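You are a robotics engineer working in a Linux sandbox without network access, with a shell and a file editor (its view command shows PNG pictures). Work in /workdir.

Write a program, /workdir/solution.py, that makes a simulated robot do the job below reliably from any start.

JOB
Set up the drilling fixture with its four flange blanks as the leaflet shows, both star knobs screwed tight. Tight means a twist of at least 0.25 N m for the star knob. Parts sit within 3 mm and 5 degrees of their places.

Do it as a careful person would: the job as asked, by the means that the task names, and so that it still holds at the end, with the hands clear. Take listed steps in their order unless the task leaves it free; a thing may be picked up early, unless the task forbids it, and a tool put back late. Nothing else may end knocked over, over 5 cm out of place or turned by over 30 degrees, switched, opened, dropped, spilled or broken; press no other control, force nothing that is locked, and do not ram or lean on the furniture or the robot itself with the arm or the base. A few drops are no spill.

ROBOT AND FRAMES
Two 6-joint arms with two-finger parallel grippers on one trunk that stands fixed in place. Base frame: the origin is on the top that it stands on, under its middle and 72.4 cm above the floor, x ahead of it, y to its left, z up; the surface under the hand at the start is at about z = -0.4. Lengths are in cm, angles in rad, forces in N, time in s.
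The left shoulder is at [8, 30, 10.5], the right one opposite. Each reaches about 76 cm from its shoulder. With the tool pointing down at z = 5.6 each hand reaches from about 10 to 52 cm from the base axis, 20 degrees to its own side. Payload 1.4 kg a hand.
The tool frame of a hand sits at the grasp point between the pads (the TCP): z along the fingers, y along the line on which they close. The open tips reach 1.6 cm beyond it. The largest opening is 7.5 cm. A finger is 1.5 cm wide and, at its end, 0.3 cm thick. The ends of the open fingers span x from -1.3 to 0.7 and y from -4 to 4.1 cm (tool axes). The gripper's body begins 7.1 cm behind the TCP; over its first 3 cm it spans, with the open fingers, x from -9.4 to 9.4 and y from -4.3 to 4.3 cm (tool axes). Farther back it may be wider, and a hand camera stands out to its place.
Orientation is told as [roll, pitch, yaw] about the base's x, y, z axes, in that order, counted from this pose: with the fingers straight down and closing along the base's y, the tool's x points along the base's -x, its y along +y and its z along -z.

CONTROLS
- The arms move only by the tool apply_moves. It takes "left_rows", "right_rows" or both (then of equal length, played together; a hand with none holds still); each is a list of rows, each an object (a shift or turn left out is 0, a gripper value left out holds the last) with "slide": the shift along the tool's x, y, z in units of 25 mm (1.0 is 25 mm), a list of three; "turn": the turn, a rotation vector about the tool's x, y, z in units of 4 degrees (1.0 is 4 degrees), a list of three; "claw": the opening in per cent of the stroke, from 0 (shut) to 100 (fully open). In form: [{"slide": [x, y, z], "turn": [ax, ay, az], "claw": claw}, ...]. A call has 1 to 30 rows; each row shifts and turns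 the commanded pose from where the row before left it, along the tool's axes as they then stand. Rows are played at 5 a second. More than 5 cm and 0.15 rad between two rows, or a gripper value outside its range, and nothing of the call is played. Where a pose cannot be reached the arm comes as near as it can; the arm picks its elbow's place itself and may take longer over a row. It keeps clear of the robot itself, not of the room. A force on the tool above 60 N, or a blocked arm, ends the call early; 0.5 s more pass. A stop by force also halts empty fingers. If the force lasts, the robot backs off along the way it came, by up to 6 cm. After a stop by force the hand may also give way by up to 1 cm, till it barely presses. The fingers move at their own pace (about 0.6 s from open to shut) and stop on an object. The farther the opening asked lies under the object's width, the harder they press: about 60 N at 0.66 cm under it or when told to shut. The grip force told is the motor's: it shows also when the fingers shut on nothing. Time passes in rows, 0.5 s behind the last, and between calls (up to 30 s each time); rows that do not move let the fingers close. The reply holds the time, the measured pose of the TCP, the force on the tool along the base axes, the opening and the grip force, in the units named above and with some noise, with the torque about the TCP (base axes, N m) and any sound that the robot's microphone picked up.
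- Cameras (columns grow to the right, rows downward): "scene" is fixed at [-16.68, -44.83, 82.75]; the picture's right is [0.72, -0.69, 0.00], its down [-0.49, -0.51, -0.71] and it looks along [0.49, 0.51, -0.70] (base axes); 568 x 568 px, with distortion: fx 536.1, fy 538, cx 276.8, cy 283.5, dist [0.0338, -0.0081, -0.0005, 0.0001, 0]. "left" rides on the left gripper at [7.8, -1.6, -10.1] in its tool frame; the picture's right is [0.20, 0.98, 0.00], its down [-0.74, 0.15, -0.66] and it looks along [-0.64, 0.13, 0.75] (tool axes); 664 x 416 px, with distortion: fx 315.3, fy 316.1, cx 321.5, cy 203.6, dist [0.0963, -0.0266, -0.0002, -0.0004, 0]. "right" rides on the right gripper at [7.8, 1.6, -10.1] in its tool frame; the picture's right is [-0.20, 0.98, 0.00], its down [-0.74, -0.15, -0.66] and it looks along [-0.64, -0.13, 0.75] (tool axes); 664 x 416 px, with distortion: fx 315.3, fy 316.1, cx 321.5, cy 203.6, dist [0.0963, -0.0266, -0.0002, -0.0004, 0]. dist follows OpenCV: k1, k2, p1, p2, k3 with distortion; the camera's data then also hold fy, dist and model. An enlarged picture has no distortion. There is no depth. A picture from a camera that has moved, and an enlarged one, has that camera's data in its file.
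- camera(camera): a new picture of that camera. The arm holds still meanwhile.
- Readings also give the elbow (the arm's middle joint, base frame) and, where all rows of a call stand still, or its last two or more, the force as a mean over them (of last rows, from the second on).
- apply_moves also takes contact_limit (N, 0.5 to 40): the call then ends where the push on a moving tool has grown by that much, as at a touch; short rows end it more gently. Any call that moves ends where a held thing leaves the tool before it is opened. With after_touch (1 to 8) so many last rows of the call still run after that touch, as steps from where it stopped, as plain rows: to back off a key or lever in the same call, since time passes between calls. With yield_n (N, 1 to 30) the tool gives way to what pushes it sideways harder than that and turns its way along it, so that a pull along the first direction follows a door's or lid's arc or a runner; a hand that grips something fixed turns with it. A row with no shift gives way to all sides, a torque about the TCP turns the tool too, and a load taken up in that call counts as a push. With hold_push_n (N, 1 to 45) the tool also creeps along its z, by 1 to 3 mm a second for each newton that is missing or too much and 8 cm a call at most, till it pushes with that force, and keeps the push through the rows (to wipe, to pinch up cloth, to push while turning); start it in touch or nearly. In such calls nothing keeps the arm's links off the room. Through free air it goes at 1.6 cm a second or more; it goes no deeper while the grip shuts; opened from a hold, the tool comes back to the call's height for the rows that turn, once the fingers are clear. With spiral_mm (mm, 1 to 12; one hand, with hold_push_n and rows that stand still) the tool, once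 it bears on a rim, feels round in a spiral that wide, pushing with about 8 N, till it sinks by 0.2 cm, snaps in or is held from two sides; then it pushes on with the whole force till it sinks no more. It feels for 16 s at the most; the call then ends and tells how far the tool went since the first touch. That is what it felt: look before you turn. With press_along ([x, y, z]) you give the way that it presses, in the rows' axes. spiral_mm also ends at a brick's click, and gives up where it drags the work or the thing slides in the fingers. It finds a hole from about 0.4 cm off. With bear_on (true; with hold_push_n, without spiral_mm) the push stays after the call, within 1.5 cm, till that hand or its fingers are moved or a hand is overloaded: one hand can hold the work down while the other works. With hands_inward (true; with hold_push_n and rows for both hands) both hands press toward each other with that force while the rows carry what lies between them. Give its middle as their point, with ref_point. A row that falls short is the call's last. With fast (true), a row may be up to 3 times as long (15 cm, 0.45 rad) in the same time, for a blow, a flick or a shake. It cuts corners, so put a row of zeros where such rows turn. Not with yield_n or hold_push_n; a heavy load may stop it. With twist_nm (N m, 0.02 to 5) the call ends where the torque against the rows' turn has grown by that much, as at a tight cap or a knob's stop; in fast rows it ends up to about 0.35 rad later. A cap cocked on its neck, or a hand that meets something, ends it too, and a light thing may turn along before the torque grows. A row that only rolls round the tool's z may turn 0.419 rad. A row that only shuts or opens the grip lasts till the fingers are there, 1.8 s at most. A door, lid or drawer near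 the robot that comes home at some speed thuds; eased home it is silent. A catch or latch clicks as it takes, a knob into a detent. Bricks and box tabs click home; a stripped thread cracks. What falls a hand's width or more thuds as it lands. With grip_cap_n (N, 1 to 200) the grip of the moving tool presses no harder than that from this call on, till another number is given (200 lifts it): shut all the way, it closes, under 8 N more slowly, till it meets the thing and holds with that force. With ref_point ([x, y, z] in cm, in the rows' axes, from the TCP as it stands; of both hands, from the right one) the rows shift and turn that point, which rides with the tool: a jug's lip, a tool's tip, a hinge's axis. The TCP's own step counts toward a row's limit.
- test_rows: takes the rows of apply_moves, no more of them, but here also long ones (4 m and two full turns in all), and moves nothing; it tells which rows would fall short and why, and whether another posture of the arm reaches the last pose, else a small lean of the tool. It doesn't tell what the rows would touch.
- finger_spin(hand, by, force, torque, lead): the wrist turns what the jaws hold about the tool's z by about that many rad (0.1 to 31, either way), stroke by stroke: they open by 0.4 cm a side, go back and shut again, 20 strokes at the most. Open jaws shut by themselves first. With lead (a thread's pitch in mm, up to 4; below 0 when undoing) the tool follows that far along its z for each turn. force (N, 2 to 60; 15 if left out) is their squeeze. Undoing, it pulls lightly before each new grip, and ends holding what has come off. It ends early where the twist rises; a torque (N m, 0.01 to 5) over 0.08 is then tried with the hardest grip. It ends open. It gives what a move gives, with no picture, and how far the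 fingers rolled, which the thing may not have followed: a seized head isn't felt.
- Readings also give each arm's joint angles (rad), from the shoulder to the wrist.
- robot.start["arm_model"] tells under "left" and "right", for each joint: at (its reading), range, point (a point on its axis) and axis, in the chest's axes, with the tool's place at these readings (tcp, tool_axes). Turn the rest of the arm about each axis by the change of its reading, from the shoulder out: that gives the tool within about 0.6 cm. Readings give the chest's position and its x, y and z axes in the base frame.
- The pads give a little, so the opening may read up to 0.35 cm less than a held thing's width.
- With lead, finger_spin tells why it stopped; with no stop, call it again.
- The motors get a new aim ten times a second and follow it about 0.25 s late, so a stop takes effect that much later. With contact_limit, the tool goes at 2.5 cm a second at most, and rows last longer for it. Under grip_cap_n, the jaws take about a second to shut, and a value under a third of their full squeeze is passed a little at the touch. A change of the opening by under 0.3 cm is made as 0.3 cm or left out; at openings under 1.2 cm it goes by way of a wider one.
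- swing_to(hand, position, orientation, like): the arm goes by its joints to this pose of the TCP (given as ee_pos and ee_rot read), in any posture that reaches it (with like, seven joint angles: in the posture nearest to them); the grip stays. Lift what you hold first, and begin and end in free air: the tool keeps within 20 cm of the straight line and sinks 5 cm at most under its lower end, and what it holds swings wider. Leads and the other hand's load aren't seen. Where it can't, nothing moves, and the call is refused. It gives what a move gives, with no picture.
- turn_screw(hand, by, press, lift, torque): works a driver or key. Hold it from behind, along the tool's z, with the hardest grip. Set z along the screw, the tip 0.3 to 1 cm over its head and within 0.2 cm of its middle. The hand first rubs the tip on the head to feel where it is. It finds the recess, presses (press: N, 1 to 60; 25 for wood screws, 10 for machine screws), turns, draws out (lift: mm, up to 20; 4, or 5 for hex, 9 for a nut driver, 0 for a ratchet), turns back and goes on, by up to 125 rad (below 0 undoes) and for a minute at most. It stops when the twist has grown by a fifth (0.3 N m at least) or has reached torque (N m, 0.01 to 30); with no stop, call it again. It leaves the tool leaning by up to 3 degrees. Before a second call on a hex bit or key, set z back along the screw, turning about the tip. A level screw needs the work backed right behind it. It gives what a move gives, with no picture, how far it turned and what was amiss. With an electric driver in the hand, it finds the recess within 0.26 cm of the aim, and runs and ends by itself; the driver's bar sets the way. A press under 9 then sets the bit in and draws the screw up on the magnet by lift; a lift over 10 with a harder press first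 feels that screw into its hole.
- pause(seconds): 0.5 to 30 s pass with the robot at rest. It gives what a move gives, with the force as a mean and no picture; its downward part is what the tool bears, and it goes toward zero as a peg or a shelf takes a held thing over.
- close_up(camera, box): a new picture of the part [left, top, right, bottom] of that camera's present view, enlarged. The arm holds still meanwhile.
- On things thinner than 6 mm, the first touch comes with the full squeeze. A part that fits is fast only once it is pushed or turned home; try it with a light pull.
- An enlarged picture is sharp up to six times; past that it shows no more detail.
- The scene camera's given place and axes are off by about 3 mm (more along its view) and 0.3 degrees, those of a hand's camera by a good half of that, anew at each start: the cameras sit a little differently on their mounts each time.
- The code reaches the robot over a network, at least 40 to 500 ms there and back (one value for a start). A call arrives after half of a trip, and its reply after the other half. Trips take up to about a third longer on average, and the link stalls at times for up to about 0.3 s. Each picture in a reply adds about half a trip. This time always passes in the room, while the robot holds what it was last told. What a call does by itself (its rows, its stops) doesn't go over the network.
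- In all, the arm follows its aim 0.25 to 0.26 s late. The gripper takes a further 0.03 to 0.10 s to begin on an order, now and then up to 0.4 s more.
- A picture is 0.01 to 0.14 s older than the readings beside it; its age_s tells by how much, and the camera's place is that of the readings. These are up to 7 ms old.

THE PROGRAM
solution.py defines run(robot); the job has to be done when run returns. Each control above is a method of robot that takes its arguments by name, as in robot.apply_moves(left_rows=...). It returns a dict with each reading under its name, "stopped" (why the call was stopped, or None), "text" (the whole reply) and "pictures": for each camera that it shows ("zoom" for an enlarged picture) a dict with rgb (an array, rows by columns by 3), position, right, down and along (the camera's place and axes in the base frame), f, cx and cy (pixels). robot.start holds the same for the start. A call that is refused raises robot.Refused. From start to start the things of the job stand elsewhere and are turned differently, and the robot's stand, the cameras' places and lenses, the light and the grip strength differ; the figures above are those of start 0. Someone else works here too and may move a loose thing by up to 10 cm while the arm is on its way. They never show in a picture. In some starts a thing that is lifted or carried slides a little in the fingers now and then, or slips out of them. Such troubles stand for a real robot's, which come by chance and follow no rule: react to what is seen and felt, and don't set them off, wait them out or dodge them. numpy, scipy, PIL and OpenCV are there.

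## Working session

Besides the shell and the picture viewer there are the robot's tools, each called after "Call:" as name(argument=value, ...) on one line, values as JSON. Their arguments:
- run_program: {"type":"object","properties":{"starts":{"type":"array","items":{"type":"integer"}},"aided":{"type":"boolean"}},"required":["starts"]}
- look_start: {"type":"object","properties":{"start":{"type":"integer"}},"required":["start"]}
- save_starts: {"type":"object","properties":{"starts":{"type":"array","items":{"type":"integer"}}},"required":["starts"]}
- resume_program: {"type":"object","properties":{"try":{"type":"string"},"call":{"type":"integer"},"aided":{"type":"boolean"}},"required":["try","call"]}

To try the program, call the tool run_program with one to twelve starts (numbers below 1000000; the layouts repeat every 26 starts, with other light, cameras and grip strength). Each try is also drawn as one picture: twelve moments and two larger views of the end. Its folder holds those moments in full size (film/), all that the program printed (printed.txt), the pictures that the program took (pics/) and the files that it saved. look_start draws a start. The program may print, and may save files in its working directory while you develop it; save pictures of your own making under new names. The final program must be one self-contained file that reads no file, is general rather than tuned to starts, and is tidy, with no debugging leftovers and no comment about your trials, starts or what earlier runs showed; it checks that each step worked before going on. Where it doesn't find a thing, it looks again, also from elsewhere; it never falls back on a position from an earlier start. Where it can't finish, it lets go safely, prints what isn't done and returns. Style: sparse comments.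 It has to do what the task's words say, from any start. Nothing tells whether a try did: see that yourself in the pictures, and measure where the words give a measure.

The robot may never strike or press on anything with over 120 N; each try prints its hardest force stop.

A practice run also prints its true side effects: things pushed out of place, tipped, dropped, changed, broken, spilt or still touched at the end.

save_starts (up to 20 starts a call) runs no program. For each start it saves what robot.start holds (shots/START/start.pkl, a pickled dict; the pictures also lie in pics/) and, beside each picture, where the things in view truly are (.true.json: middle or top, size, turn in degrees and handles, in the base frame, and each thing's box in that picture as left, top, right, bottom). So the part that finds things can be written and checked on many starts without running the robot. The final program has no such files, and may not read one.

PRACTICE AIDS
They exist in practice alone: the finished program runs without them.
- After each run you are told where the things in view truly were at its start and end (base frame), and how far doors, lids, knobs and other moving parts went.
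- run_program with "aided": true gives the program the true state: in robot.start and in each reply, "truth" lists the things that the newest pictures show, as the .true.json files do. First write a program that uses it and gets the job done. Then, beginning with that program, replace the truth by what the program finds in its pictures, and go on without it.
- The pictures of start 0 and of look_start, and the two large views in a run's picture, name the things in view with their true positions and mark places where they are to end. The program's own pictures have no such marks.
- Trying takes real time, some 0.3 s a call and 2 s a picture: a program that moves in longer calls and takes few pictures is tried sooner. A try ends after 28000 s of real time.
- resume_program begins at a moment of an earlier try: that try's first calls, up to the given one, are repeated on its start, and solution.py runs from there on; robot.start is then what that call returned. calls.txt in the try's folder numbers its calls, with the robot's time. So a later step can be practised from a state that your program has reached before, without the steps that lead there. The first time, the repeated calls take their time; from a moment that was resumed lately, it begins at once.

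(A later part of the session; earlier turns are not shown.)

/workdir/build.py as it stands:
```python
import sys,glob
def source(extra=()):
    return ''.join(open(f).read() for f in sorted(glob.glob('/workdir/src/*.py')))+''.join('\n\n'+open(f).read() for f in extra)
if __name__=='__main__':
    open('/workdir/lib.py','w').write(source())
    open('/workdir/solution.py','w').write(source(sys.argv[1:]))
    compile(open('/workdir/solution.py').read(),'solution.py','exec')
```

Call:
run_program(starts=[206,273,189,190,191,192,193,194,196,197,199,200])

```text
start 206: the program ran to its end; ended at 1736 s after 848 calls; force stops 0; side effects: none; picture: runs/044_start206/film.png
truly, at the start (base frame, cm): locating pin middle [42.2, 1.5, 1.0], turned -89.0 degrees; flange blank middle [16.2, 25.7, 0.3], turned -133.0 degrees; locating pin middle [47.7, 12.4, 1.0], turned 23.0 degrees; flange blank middle [19.8, 16.4, 0.3], turned -137.0 degrees; locating pin middle [46.2, 24.2, 1.0], turned 27.0 degrees; flange blank middle [7.9, 8.1, 0.3], turned -19.0 degrees; locating pin middle [49.4, 2.6, 1.0], turned -147.0 degrees; flange blank middle [0.8, -10.8, 0.3], turned -154.0 degrees; tooling ball middle [61.9, 35.6, 1.8], turned 177.0 degrees; brass setting puck middle [35.0, 25.8, 1.1], turned 105.0 degrees; lift spring middle [43.9, 43.3, 0.7], turned 143.0 degrees; bridge clamp middle [30.7, -9.0, 0.1], turned -159.0 degrees; thick washer middle [64.3, 42.8, -0.4], turned -131.0 degrees; lift spring middle [25.1, 21.4, 0.7], turned -134.0 degrees; bridge clamp middle [-8.6, 17.9, 0.1], turned -123.0 degrees; thick washer middle [60.2, 46.5, -0.4], turned -168.0 degrees
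truly, at the end (base frame, cm): flange blank middle [29.5, 0.9, 3.4], turned -150.0 degrees; locating pin middle [24.4, 8.5, 1.8], turned -66.0 degrees; flange blank middle [41.0, 9.0, 3.5], turned -122.0 degrees; locating pin middle [29.5, 1.0, 1.8], turned 11.0 degrees; flange blank middle [24.5, 8.5, 3.4], turned -19.0 degrees; flange blank middle [35.9, 16.4, 3.5], turned -82.0 degrees; tooling ball middle [30.2, 12.4, 2.6], turned 145.0 degrees; brass setting puck middle [35.3, 5.0, 1.9], turned 58.0 degrees; lift spring middle [27.0, 4.8, 2.9], turned 82.0 degrees; bridge clamp middle [38.5, 12.6, 4.9], turned 124.0 degrees; thick washer middle [26.9, 4.7, 6.2], turned 166.0 degrees; lift spring middle [38.5, 12.7, 2.9], turned -130.0 degrees; bridge clamp middle [27.0, 4.8, 4.9], turned -56.0 degrees; thick washer middle [38.5, 12.7, 6.3], turned 116.0 degrees; star knob middle [27.0, 4.7, 7.8], turned 54.0 degrees; star knob middle [38.5, 12.7, 7.9], turned 155.0 degrees
A star knob is tight at 0.48 N m.
A star knob is tight at 0.60 N m.
real 1964 calls 848 troubles 0 leant 0 blocked 0

start 273: the program ran to its end; ended at 1814 s after 853 calls; force stops 0; side effects: none; picture: runs/044_start273/film.png
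truly, at the start (base frame, cm): locating pin middle [34.9, 34.4, 1.5], turned -1.0 degrees; flange blank middle [6.5, -11.0, 0.8], turned 153.0 degrees; locating pin middle [40.7, 31.1, 1.5], turned 65.0 degrees; flange blank middle [0.6, 12.1, 0.8], turned 35.0 degrees; locating pin middle [32.3, 23.9, 1.5], turned 166.0 degrees; flange blank middle [18.9, 16.9, 0.8], turned 132.0 degrees; locating pin middle [39.1, -9.5, 1.5], turned -24.0 degrees; flange blank middle [13.5, 8.5, 0.8], turned -8.0 degrees; tooling ball middle [70.6, 21.4, 0.8], turned -115.0 degrees; brass setting puck middle [60.8, 35.0, 2.2], turned -95.0 degrees; lift spring middle [48.4, 5.4, 1.3], turned 76.0 degrees; bridge clamp middle [16.5, -18.8, 0.8], turned -133.0 degrees; thick washer middle [43.1, 44.3, 0.1], turned -155.0 degrees; lift spring middle [47.8, 38.9, 1.3], turned -159.0 degrees; bridge clamp middle [23.5, -7.9, 0.7], turned -24.0 degrees; thick washer middle [41.5, 23.9, 0.1], turned 26.0 degrees
truly, at the end (base frame, cm): locating pin middle [31.3, 0.4, 2.3], turned -32.0 degrees; flange blank middle [31.3, 0.4, 4.0], turned -115.0 degrees; locating pin middle [34.1, 16.8, 2.3], turned 22.0 degrees; flange blank middle [24.7, 6.5, 4.0], turned -11.0 degrees; locating pin middle [40.7, 10.8, 2.3], turned -166.0 degrees; flange blank middle [34.1, 16.8, 4.0], turned 132.0 degrees; locating pin middle [24.7, 6.4, 2.3], turned 54.0 degrees; flange blank middle [40.7, 10.8, 4.0], turned 37.0 degrees; tooling ball middle [29.3, 11.6, 3.1], turned -27.0 degrees; brass setting puck middle [36.0, 5.6, 2.4], turned -125.0 degrees; lift spring middle [28.0, 3.5, 3.5], turned 47.0 degrees; bridge clamp middle [28.0, 3.4, 5.4], turned 138.0 degrees; thick washer middle [37.4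, 13.7, 6.8], turned 144.0 degrees; lift spring middle [37.4, 13.8, 3.5], turned 165.0 degrees; bridge clamp middle [37.5, 13.8, 5.4], turned -42.0 degrees; thick washer middle [28.0, 3.4, 6.8], turned 39.0 degrees
A star knob is tight at 0.55 N m.
A star knob is tight at 0.52 N m.
real 2388 calls 853 troubles 1 leant 0 blocked 0

start 189: the program ran to its end; ended at 1400 s after 744 calls; force stops 0; side effects: none; picture: runs/044_start189/film.png
truly, at the start (base frame, cm): locating pin middle [46.8, 4.2, 1.3], turned -111.0 degrees; flange blank middle [20.1, -14.2, 0.9], turned -112.0 degrees; locating pin middle [25.1, 16.3, 1.6], turned -9.0 degrees; flange blank middle [24.5, -37.0, 0.9], turned 116.0 degrees; locating pin middle [27.5, 5.5, 1.3], turned 153.0 degrees; flange blank middle [52.2, -19.8, 0.9], turned 11.0 degrees; locating pin middle [47.8, 0.8, 1.6], turned 60.0 degrees; flange blank middle [36.6, -40.5, 0.9], turned 176.0 degrees; tooling ball middle [9.6, 11.4, 2.4], turned -111.0 degrees; brass setting puck middle [44.6, 37.0, 1.7], turned 102.0 degrees; lift spring middle [11.5, 16.1, 1.3], turned 61.0 degrees; bridge clamp middle [27.7, -28.3, 0.7], turned -8.0 degrees; thick washer middle [30.5, 19.7, 0.2], turned -35.0 degrees; lift spring middle [21.0, 26.4, 1.3], turned 143.0 degrees; bridge clamp middle [31.0, -49.7, 0.7], turned -90.0 degrees; thick washer middle [54.0, -8.8, 0.2], turned 72.0 degrees
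truly, at the end (base frame, cm): flange blank middle [40.9, -4.0, 4.1], turned -127.0 degrees; flange blank middle [32.7, -18.6, 4.1], turned 132.0 degrees; flange blank middle [31.9, -4.6, 4.1], turned -4.0 degrees; flange blank middle [41.7, -18.0, 4.1], turned -123.0 degrees; tooling ball middle [32.3, -11.5, 3.2], turned -142.0 degrees; brass setting puck middle [41.3, -11.0, 2.5], turned 58.0 degrees; lift spring middle [37.2, -18.3, 3.5], turned -18.0 degrees; bridge clamp middle [37.2, -18.3, 5.5], turned 3.0 degrees; thick washer middle [36.4, -4.3, 6.8], turned -17.0 degrees; lift spring middle [36.4, -4.2, 3.5], turned 162.0 degrees; bridge clamp middle [36.3, -4.2, 5.5], turned 3.0 degrees; thick washer middle [37.2, -18.2, 6.8], turned 58.0 degrees; star knob middle [37.2, -18.3, 8.4], turned 79.0 degrees; star knob middle [36.4, -4.3, 8.4], turned 94.0 degrees
A star knob is tight at 0.56 N m.
A star knob is tight at 0.59 N m.
real 1694 calls 744 troubles 0 leant 0 blocked 0

start 190: the program ran to its end; ended at 1747 s after 850 calls; force stops 0; side effects: none; picture: runs/044_start190/film.png
truly, at the start (base frame, cm): locating pin middle [31.2, 53.8, 1.8], turned 167.0 degrees; flange blank middle [17.0, 17.2, 1.0], turned 21.0 degrees; locating pin middle [38.9, 41.3, 1.8], turned 109.0 degrees; flange blank middle [15.3, -18.0, 1.0], turned -106.0 degrees; locating pin middle [38.1, 26.7, 1.8], turned -59.0 degrees; flange blank middle [22.7, -9.5, 1.0], turned -173.0 degrees; locating pin middle [35.7, 33.1, 1.5], turned -147.0 degrees; flange blank middle [5.3, -15.9, 1.0], turned 42.0 degrees; tooling ball middle [52.6, 10.5, 2.5], turned 83.0 degrees; brass setting puck middle [51.0, 50.9, 1.9], turned -43.0 degrees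; lift spring middle [23.3, 36.2, 1.5], turned 80.0 degrees; bridge clamp middle [10.7, -1.9, 0.9], turned 106.0 degrees; thick washer middle [58.6, 38.8, 0.3], turned -143.0 degrees; lift spring middle [48.9, 7.2, 1.5], turned -19.0 degrees; bridge clamp middle [23.3, -28.0, 0.9], turned -36.0 degrees; thick washer middle [36.4, 47.7, 0.3], turned 20.0 degrees
truly, at the end (base frame, cm): locating pin middle [28.3, 4.3, 2.6], turned 106.0 degrees; flange blank middle [40.6, 15.5, 4.2], turned -37.0 degrees; locating pin middle [40.6, 15.5, 2.6], turned 166.0 degrees; flange blank middle [37.0, 2.0, 4.2], turned -73.0 degrees; flange blank middle [31.9, 17.8, 4.2], turned -129.0 degrees; flange blank middle [28.3, 4.3, 4.2], turned 129.0 degrees; tooling ball middle [30.1, 11.0, 3.3], turned 64.0 degrees; brass setting puck middle [38.8, 8.7, 2.7], turned -104.0 degrees; lift spring middle [36.2, 16.6, 3.7], turned 82.0 degrees; bridge clamp middle [36.3, 16.6, 5.7], turned 165.0 degrees; thick washer middle [32.6, 3.0, 7.0], turned 177.0 degrees; lift spring middle [32.6, 3.1, 3.7], turned -39.0 degrees; bridge clamp middle [32.8, 3.1, 5.7], turned -15.0 degrees; thick washer middle [36.2, 16.7, 7.0], turned -40.0 degrees; star knob middle [32.7, 3.1, 8.6], turned 81.0 degrees; star knob middle [36.3, 16.7, 8.6], turned -78.0 degrees
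A star knob is tight at 0.59 N m.
A star knob is tight at 0.59 N m.
real 2172 calls 850 troubles 1 leant 0 blocked 0

start 191: the program ran to its end; ended at 1476 s after 833 calls; force stops 0; side effects: none; picture: runs/044_start191/film.png
truly, at the start (base frame, cm): locating pin middle [31.5, 26.1, 1.0], turned -24.0 degrees; flange blank middle [-1.1, -17.9, 0.2], turned 28.0 degrees; locating pin middle [36.3, 34.5, 1.0], turned 68.0 degrees; flange blank middle [17.3, -18.1, 0.2], turned -27.0 degrees; locating pin middle [43.0, 56.0, 1.0], turned -1.0 degrees; flange blank middle [21.6, 22.3, 0.2], turned -30.0 degrees; locating pin middle [51.9, 16.6, 1.0], turned -123.0 degrees; flange blank middle [15.0, -7.8, 0.2], turned -45.0 degrees; tooling ball middle [57.8, 20.8, 1.7], turned 55.0 degrees; brass setting puck middle [36.4, 27.3, 0.4], turned -102.0 degrees; lift spring middle [20.9, 9.2, 0.7], turned -17.0 degrees; bridge clamp middle [26.9, -33.5, 0.1], turned -119.0 degrees; thick washer middle [28.4, 45.4, -0.5], turned 14.0 degrees; lift spring middle [58.5, 27.3, 0.7], turned -39.0 degrees; bridge clamp middle [29.5, -19.7, 0.1], turned -112.0 degrees; thick washer middle [18.0, 2.2, -0.5], turned -86.0 degrees
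truly, at the end (base frame, cm): flange blank middle [30.3, 0.3, 3.4], turned 25.0 degrees; locating pin middle [42.0, 12.1, 1.8], turned 84.0 degrees; flange blank middle [39.1, -1.6, 3.4], turned 5.0 degrees; locating pin middle [30.3, 0.3, 1.8], turned -46.0 degrees; flange blank middle [33.2, 14.0, 3.4], turned -62.0 degrees; locating pin middle [33.2, 14.0, 1.8], turned -125.0 degrees; flange blank middle [42.1, 12.2, 3.4], turned -27.0 degrees; tooling ball middle [31.8, 7.1, 2.5], turned 8.0 degrees; brass setting puck middle [40.6, 5.3, 1.9], turned 71.0 degrees; lift spring middle [37.6, 13.0, 2.9], turned 59.0 degrees; bridge clamp middle [34.8, -0.6, 4.9], turned 168.0 degrees; thick washer middle [34.8, -0.7, 6.2], turned -31.0 degrees; lift spring middle [34.7, -0.6, 2.9], turned -102.0 degrees; bridge clamp middle [37.7, 13.1, 4.9], turned -13.0 degrees; thick washer middle [37.7, 13.0, 6.2], turned -27.0 degrees; star knob middle [37.7, 13.1, 7.8], turned 93.0 degrees
A star knob is tight at 0.56 N m.
A star knob is tight at 0.58 N m.
real 2038 calls 833 troubles 1 leant 0 blocked 0

start 192: the program ran to its end; ended at 1440 s after 780 calls; force stops 0; side effects: none; picture: runs/044_start192/film.png
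truly, at the start (base frame, cm): locating pin middle [45.1, 27.8, 1.1], turned 103.0 degrees; flange blank middle [30.0, -37.8, 0.3], turned 22.0 degrees; locating pin middle [22.3, -9.7, 0.8], turned -20.0 degrees; flange blank middle [12.6, -47.0, 0.3], turned -146.0 degrees; locating pin middle [31.7, 4.6, 1.1], turned 103.0 degrees; flange blank middle [16.9, -12.5, 0.3], turned 95.0 degrees; locating pin middle [47.9, -1.5, 1.1], turned 170.0 degrees; flange blank middle [24.2, -21.8, 0.3], turned 7.0 degrees; tooling ball middle [11.0, 0.2, 1.8], turned -65.0 degrees; brass setting puck middle [36.9, 32.5, 1.2], turned -22.0 degrees; lift spring middle [17.8, 9.7, 0.8], turned -154.0 degrees; bridge clamp middle [51.7, -49.1, 0.2], turned 157.0 degrees; thick washer middle [21.9, -2.8, -0.4], turned 5.0 degrees; lift spring middle [15.6, -3.0, 0.8], turned 19.0 degrees; bridge clamp middle [37.4, -31.9, 0.2], turned -81.0 degrees; thick washer middle [49.8, -14.0, -0.4], turned 95.0 degrees
truly, at the end (base frame, cm): locating pin middle [30.4, -6.8, 1.9], turned -19.0 degrees; flange blank middle [30.4, -6.8, 3.5], turned 53.0 degrees; flange blank middle [42.1, -18.6, 3.5], turned -71.0 degrees; flange blank middle [39.2, -4.9, 3.5], turned 92.0 degrees; flange blank middle [33.3, -20.5, 3.5], turned -7.0 degrees; tooling ball middle [31.9, -13.6, 2.6], turned -125.0 degrees; brass setting puck middle [40.7, -11.8, 2.0], turned -97.0 degrees; lift spring middle [37.7, -19.5, 3.0], turned 114.0 degrees; bridge clamp middle [37.7, -19.6, 5.0], turned -169.0 degrees; thick washer middle [37.7, -19.5, 6.3], turned -69.0 degrees; lift spring middle [34.8, -5.8, 3.0], turned -72.0 degrees; bridge clamp middle [34.9, -5.8, 5.0], turned 11.0 degrees; thick washer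 middle [34.9, -5.8, 6.3], turned 35.0 degrees; star knob middle [34.8, -5.8, 7.9], turned 99.0 degrees; star knob middle [37.7, -19.5, 7.9], turned 151.0 degrees; clamp rest middle [51.1, -37.1, -0.2], turned -78.0 degrees
A star knob is tight at 0.53 N m.
A star knob is tight at 0.57 N m.
real 1944 calls 780 troubles 0 leant 0 blocked 0

start 193: the program ran to its end; ended at 1446 s after 797 calls; force stops 0; side effects: none; picture: runs/044_start193/film.png
truly, at the start (base frame, cm): locating pin middle [21.6, 19.3, 1.3], turned -110.0 degrees; flange blank middle [24.7, -43.0, 0.5], turned 173.0 degrees; locating pin middle [48.3, -31.3, 1.3], turned -71.0 degrees; flange blank middle [32.1, -44.3, 0.5], turned -92.0 degrees; locating pin middle [49.4, 3.0, 1.3], turned -78.0 degrees; flange blank middle [15.4, -29.7, 0.5], turned -33.0 degrees; locating pin middle [23.2, -5.8, 1.3], turned 9.0 degrees; flange blank middle [18.7, -57.3, 0.5], turned -150.0 degrees; tooling ball middle [45.2, -24.5, 2.0], turned 41.0 degrees; brass setting puck middle [17.1, 12.5, 1.4], turned -54.0 degrees; lift spring middle [46.4, -18.1, 1.0], turned 35.0 degrees; bridge clamp middle [11.7, -51.0, 0.4], turned 87.0 degrees; thick washer middle [28.3, 4.8, -0.2], turned -92.0 degrees; lift spring middle [10.0, -16.3, 1.0], turned -50.0 degrees; bridge clamp middle [59.3, -55.8, 0.4], turned -113.0 degrees; star knob middle [13.4, 3.6, 0.6], turned 15.0 degrees
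truly, at the end (base frame, cm): flange blank middle [37.4, -17.5, 3.7], turned -112.0 degrees; flange blank middle [28.4, -31.4, 3.7], turned -61.0 degrees; locating pin middle [28.4, -17.5, 2.1], turned -91.0 degrees; flange blank middle [28.5, -17.5, 3.7], turned 131.0 degrees; flange blank middle [37.4, -31.4, 3.7], turned -119.0 degrees; tooling ball middle [28.4, -24.5, 2.8], turned 26.0 degrees; brass setting puck middle [37.4, -24.5, 2.2], turned -115.0 degrees; bridge clamp middle [33.0, -31.5, 5.2], turned 180.0 degrees; bridge clamp middle [32.9, -17.5, 5.2], turned 180.0 degrees; star knob middle [32.9, -31.4, 8.1], turned -97.0 degrees; star knob middle [33.0, -17.4, 8.1], turned 43.0 degrees
A star knob is tight at 0.53 N m.
A star knob is tight at 0.54 N m.
real 1719 calls 797 troubles 0 leant 0 blocked 0

start 194: the program ran to its end; ended at 1589 s after 832 calls; force stops 0; side effects: none; picture: runs/044_start194/film.png
truly, at the start (base frame, cm): locating pin middle [48.8, -3.4, 1.0], turned 80.0 degrees; flange blank middle [20.2, -10.5, 0.6], turned -34.0 degrees; locating pin middle [41.5, 4.9, 1.3], turned 165.0 degrees; flange blank middle [31.7, -43.1, 0.6], turned 127.0 degrees; locating pin middle [5.1, -8.5, 1.3], turned -150.0 degrees; flange blank middle [23.7, -24.8, 0.6], turned -123.0 degrees; locating pin middle [48.5, 16.2, 1.3], turned -99.0 degrees; flange blank middle [50.1, -10.9, 0.6], turned 178.0 degrees; tooling ball middle [14.3, 5.5, 2.1], turned -118.0 degrees; brass setting puck middle [28.6, 6.8, 1.4], turned -152.0 degrees; lift spring middle [11.3, -16.6, 1.0], turned 51.0 degrees; bridge clamp middle [49.2, -31.0, 0.6], turned -46.0 degrees; thick washer middle [21.3, 9.4, -0.1], turned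 169.0 degrees; lift spring middle [52.3, -1.5, 1.0], turned -7.0 degrees; bridge clamp middle [17.0, -46.2, 0.4], turned -158.0 degrees; thick washer middle [20.0, 17.9, -0.1], turned 90.0 degrees
truly, at the end (base frame, cm): flange blank middle [40.3, -19.4, 3.8], turned -51.0 degrees; flange blank middle [31.4, -19.9, 3.8], turned 159.0 degrees; flange blank middle [30.6, -5.9, 3.8], turned -137.0 degrees; locating pin middle [30.6, -5.9, 2.1], turned -86.0 degrees; flange blank middle [39.6, -5.4, 3.8], turned -168.0 degrees; tooling ball middle [31.0, -12.9, 2.9], turned -177.0 degrees; brass setting puck middle [39.9, -12.4, 2.2], turned -177.0 degrees; lift spring middle [35.2, -5.7, 3.2], turned 109.0 degrees; bridge clamp middle [35.1, -5.7, 5.2], turned 4.0 degrees; thick washer middle [35.1, -5.7, 6.6], turned 96.0 degrees; lift spring middle [36.0, -19.7, 3.2], turned -20.0 degrees; bridge clamp middle [35.8, -19.7, 5.2], turned -177.0 degrees; thick washer middle [35.9, -19.7, 6.6], turned 13.0 degrees; star knob middle [35.9, -19.6, 8.2], turned 159.0 degrees; star knob middle [35.1, -5.7, 8.2], turned 142.0 degrees; clamp rest middle [44.9, -38.8, 0.1], turned -84.0 degrees
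A star knob is tight at 0.54 N m.
A star knob is tight at 0.57 N m.
real 2155 calls 832 troubles 0 leant 0 blocked 0

start 196: the program ran to its end; ended at 1599 s after 884 calls; force stops 0; side effects: none; picture: runs/044_start196/film.png
truly, at the start (base frame, cm): locating pin middle [11.7, 6.3, 1.4], turned 66.0 degrees; flange blank middle [4.8, -51.2, 0.6], turned -133.0 degrees; locating pin middle [21.9, 9.1, 1.4], turned -80.0 degrees; flange blank middle [11.9, -42.0, 0.6], turned 18.0 degrees; locating pin middle [18.3, -15.0, 1.4], turned 89.0 degrees; flange blank middle [20.5, -53.8, 0.6], turned -169.0 degrees; locating pin middle [42.6, -30.1, 1.4], turned -82.0 degrees; flange blank middle [15.4, -65.5, 0.6], turned -56.0 degrees; tooling ball middle [47.6, 17.2, 2.1], turned 10.0 degrees; brass setting puck middle [23.1, 1.2, 1.5], turned 24.0 degrees; lift spring middle [16.5, -24.4, 1.1], turned 27.0 degrees; bridge clamp middle [43.8, -51.6, 0.5], turned 77.0 degrees; thick washer middle [43.0, -14.6, -0.1], turned -88.0 degrees; lift spring middle [32.7, 17.3, 1.1], turned -69.0 degrees; bridge clamp middle [56.9, -58.2, 0.5], turned -173.0 degrees; thick washer middle [5.8, 14.6, -0.1], turned -22.0 degrees
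truly, at the end (base frame, cm): flange blank middle [34.2, -22.7, 3.8], turned 3.0 degrees; flange blank middle [25.2, -21.9, 3.8], turned 166.0 degrees; flange blank middle [33.0, -36.5, 3.8], turned -137.0 degrees; flange blank middle [23.9, -35.8, 3.8], turned 18.0 degrees; tooling ball middle [24.6, -28.9, 2.9], turned -52.0 degrees; brass setting puck middle [33.6, -29.6, 2.3], turned -37.0 degrees; bridge clamp middle [29.6, -22.3, 5.3], turned 175.0 degrees; bridge clamp middle [28.4, -36.2, 5.3], turned 175.0 degrees; star knob middle [29.7, -22.3, 8.2], turned 85.0 degrees; star knob middle [28.5, -36.2, 8.2], turned -19.0 degrees; clamp rest middle [36.2, -57.0, 0.1], turned -95.0 degrees
A star knob is tight at 0.58 N m.
A star knob is tight at 0.55 N m.
real 2065 calls 884 troubles 1 leant 0 blocked 0

start 197: the program ran to its end; ended at 1556 s after 779 calls; force stops 0; side effects: none; picture: runs/044_start197/film.png
truly, at the start (base frame, cm): locating pin middle [53.9, 18.2, 1.3], turned -96.0 degrees; flange blank middle [51.8, -22.9, 0.9], turned 40.0 degrees; locating pin middle [42.0, -4.7, 1.6], turned 170.0 degrees; flange blank middle [16.9, -28.1, 0.9], turned -83.0 degrees; locating pin middle [57.3, 3.3, 1.6], turned 38.0 degrees; flange blank middle [27.4, -45.7, 0.9], turned 152.0 degrees; locating pin middle [15.1, 0.3, 1.6], turned 147.0 degrees; flange blank middle [20.8, -36.5, 0.9], turned 95.0 degrees; tooling ball middle [47.6, -14.0, 2.4], turned -107.0 degrees; brass setting puck middle [23.8, 15.1, 1.7], turned 168.0 degrees; lift spring middle [56.8, 11.8, 1.3], turned 25.0 degrees; bridge clamp middle [46.2, -37.5, 1.0], turned 55.0 degrees; thick washer middle [30.0, 6.1, 0.2], turned -44.0 degrees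; lift spring middle [48.5, -3.5, 1.3], turned 169.0 degrees; bridge clamp middle [59.5, -50.1, 0.7], turned 75.0 degrees; thick washer middle [22.8, 5.5, 0.2], turned 152.0 degrees
truly, at the end (base frame, cm): locating pin middle [40.2, -11.9, 2.4], turned 16.0 degrees; flange blank middle [31.3, -11.3, 4.1], turned 35.0 degrees; locating pin middle [30.4, -25.3, 2.4], turned 81.0 degrees; flange blank middle [30.4, -25.3, 4.1], turned -142.0 degrees; locating pin middle [31.3, -11.3, 2.4], turned 22.0 degrees; flange blank middle [40.2, -11.9, 4.1], turned -119.0 degrees; locating pin middle [39.4, -25.9, 2.4], turned 60.0 degrees; flange blank middle [39.3, -25.9, 4.1], turned 50.0 degrees; tooling ball middle [30.8, -18.3, 3.2], turned -106.0 degrees; brass setting puck middle [39.9, -18.9, 2.5], turned 122.0 degrees; lift spring middle [35.8, -11.6, 3.5], turned -19.0 degrees; bridge clamp middle [34.9, -25.7, 5.5], turned -4.0 degrees; thick washer middle [35.9, -11.6, 6.8], turned -89.0 degrees; lift spring middle [34.9, -25.6, 3.5], turned -179.0 degrees; bridge clamp middle [35.8, -11.7, 5.5], turned 176.0 degrees; thick washer middle [35.0, -25.6, 6.8], turned 91.0 degrees
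A star knob is tight at 0.56 N m.
A star knob is tight at 0.56 N m.
real 1767 calls 779 troubles 0 leant 0 blocked 0

start 199: the program ran to its end; ended at 1773 s after 826 calls; force stops 0; side effects: none; picture: runs/044_start199/film.png
truly, at the start (base frame, cm): locating pin middle [24.6, 1.4, 0.9], turned 26.0 degrees; flange blank middle [38.0, -36.8, 0.1], turned 101.0 degrees; locating pin middle [23.1, -10.8, 0.9], turned -32.0 degrees; flange blank middle [39.1, -49.2, 0.1], turned -146.0 degrees; locating pin middle [42.0, 4.0, 0.7], turned 21.0 degrees; flange blank middle [46.8, -42.9, 0.1], turned 16.0 degrees; locating pin middle [42.4, 22.6, 0.6], turned 9.0 degrees; flange blank middle [22.3, -20.9, 0.1], turned 11.0 degrees; tooling ball middle [45.1, 17.9, 1.6], turned 27.0 degrees; brass setting puck middle [53.1, -6.9, 1.0], turned -91.0 degrees; lift spring middle [38.5, -30.4, 0.6], turned -27.0 degrees; bridge clamp middle [57.2, -51.6, 0.0], turned -172.0 degrees; thick washer middle [22.6, 1.1, -0.6], turned 114.0 degrees; lift spring middle [12.6, -13.1, 0.6], turned 19.0 degrees; bridge clamp middle [52.8, -26.4, 0.0], turned -145.0 degrees; thick washer middle [22.3, 15.4, -0.6], turned -153.0 degrees
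truly, at the end (base frame, cm): locating pin middle [45.4, -18.9, 1.7], turned -1.0 degrees; flange blank middle [45.4, -18.9, 3.3], turned 101.0 degrees; locating pin middle [36.7, -21.2, 1.7], turned -64.0 degrees; flange blank middle [41.9, -5.4, 3.3], turned -56.0 degrees; flange blank middle [36.7, -21.2, 3.3], turned 48.0 degrees; locating pin middle [41.9, -5.4, 1.7], turned -60.0 degrees; flange blank middle [33.2, -7.6, 3.3], turned 61.0 degrees; tooling ball middle [34.9, -14.4, 2.4], turned -17.0 degrees; brass setting puck middle [43.7, -12.1, 1.8], turned -91.0 degrees; lift spring middle [37.6, -6.5, 2.8], turned 90.0 degrees; bridge clamp middle [41.1, -20.0, 4.8], turned -166.0 degrees; thick washer middle [37.5, -6.5, 6.1], turned 67.0 degrees; lift spring middle [41.0, -20.0, 2.8], turned -99.0 degrees; bridge clamp middle [37.5, -6.6, 4.8], turned -166.0 degrees; thick washer middle [41.1, -20.1, 6.1], turned 175.0 degrees; star knob middle [41.1, -20.1, 7.7], turned -17.0 degrees
A star knob is tight at 0.56 N m.
A star knob is tight at 0.58 N m.
real 2262 calls 826 troubles 1 leant 0 blocked 0

start 200: the program ran to its end; ended at 1684 s after 790 calls; force stops 0; side effects: none; picture: runs/044_start200/film.png
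truly, at the start (base frame, cm): locating pin middle [54.4, -4.4, 1.6], turned 52.0 degrees; flange blank middle [26.7, -38.1, 0.9], turned -66.0 degrees; locating pin middle [20.2, 10.5, 1.6], turned 144.0 degrees; flange blank middle [54.5, -23.7, 0.9], turned -21.0 degrees; locating pin middle [39.8, -5.2, 1.6], turned -95.0 degrees; tooling ball middle [33.8, -7.4, 2.4], turned 30.0 degrees; brass setting puck middle [27.8, -0.2, 1.7], turned 67.0 degrees; lift spring middle [24.2, -18.3, 1.3], turned 81.0 degrees; bridge clamp middle [64.8, -43.0, 0.7], turned -163.0 degrees; thick washer middle [59.0, 17.5, 0.2], turned -64.0 degrees; lift spring middle [6.3, 8.2, 1.3], turned -56.0 degrees; bridge clamp middle [51.2, -51.0, 1.3], turned -87.0 degrees; thick washer middle [54.5, 2.7, 0.2], turned -177.0 degrees; star knob middle [16.5, -7.7, 1.0], turned -132.0 degrees; star knob middle [24.9, -12.2, 1.0], turned -126.0 degrees; locator stand middle [40.8, 9.1, 0.8], turned -83.0 degrees
truly, at the end (base frame, cm): flange blank middle [42.2, -13.0, 4.1], turned -64.0 degrees; flange blank middle [35.0, -28.0, 4.1], turned 33.0 degrees; flange blank middle [33.3, -14.1, 4.1], turned -21.0 degrees; flange blank middle [44.0, -26.9, 4.1], turned -52.0 degrees; tooling ball middle [34.2, -21.1, 3.2], turned 0.0 degrees; brass setting puck middle [43.1, -19.9, 2.5], turned 21.0 degrees; lift spring middle [37.7, -13.6, 3.5], turned 80.0 degrees; bridge clamp middle [37.6, -13.5, 5.5], turned -173.0 degrees; thick washer middle [37.8, -13.6, 6.8], turned -111.0 degrees; lift spring middle [39.5, -27.4, 3.5], turned -161.0 degrees; bridge clamp middle [39.6, -27.5, 5.5], turned 7.0 degrees; thick washer middle [39.6, -27.4, 6.8], turned 152.0 degrees; star knob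 middle [39.5, -27.4, 8.4], turned 138.0 degrees; star knob middle [37.7, -13.5, 8.4], turned -147.0 degrees; clamp rest middle [48.1, -51.1, 0.4], turned -87.0 degrees
A star knob is tight at 0.57 N m.
A star knob is tight at 0.55 N m.
real 1910 calls 790 troubles 1 leant 0 blocked 0
```

```bash
cd /workdir && python build.py && python lint.py && wc -l solution.py && grep -n -i -E "open\(|log\.txt|truth|SLIPS|NOSCENE|debug|dbg|start [0-9]|imwrite|\.save\(" solution.py | head -20
```

```text
once ['run']
attr never read set()
edges unused {'eye'}
2574 solution.py
708:    def is_open(self, points):
1570:    return found[sharp & room.is_open(found)]
1644:        cells = cells[self.room.is_open(apply(self.room.plate, cells))]
```

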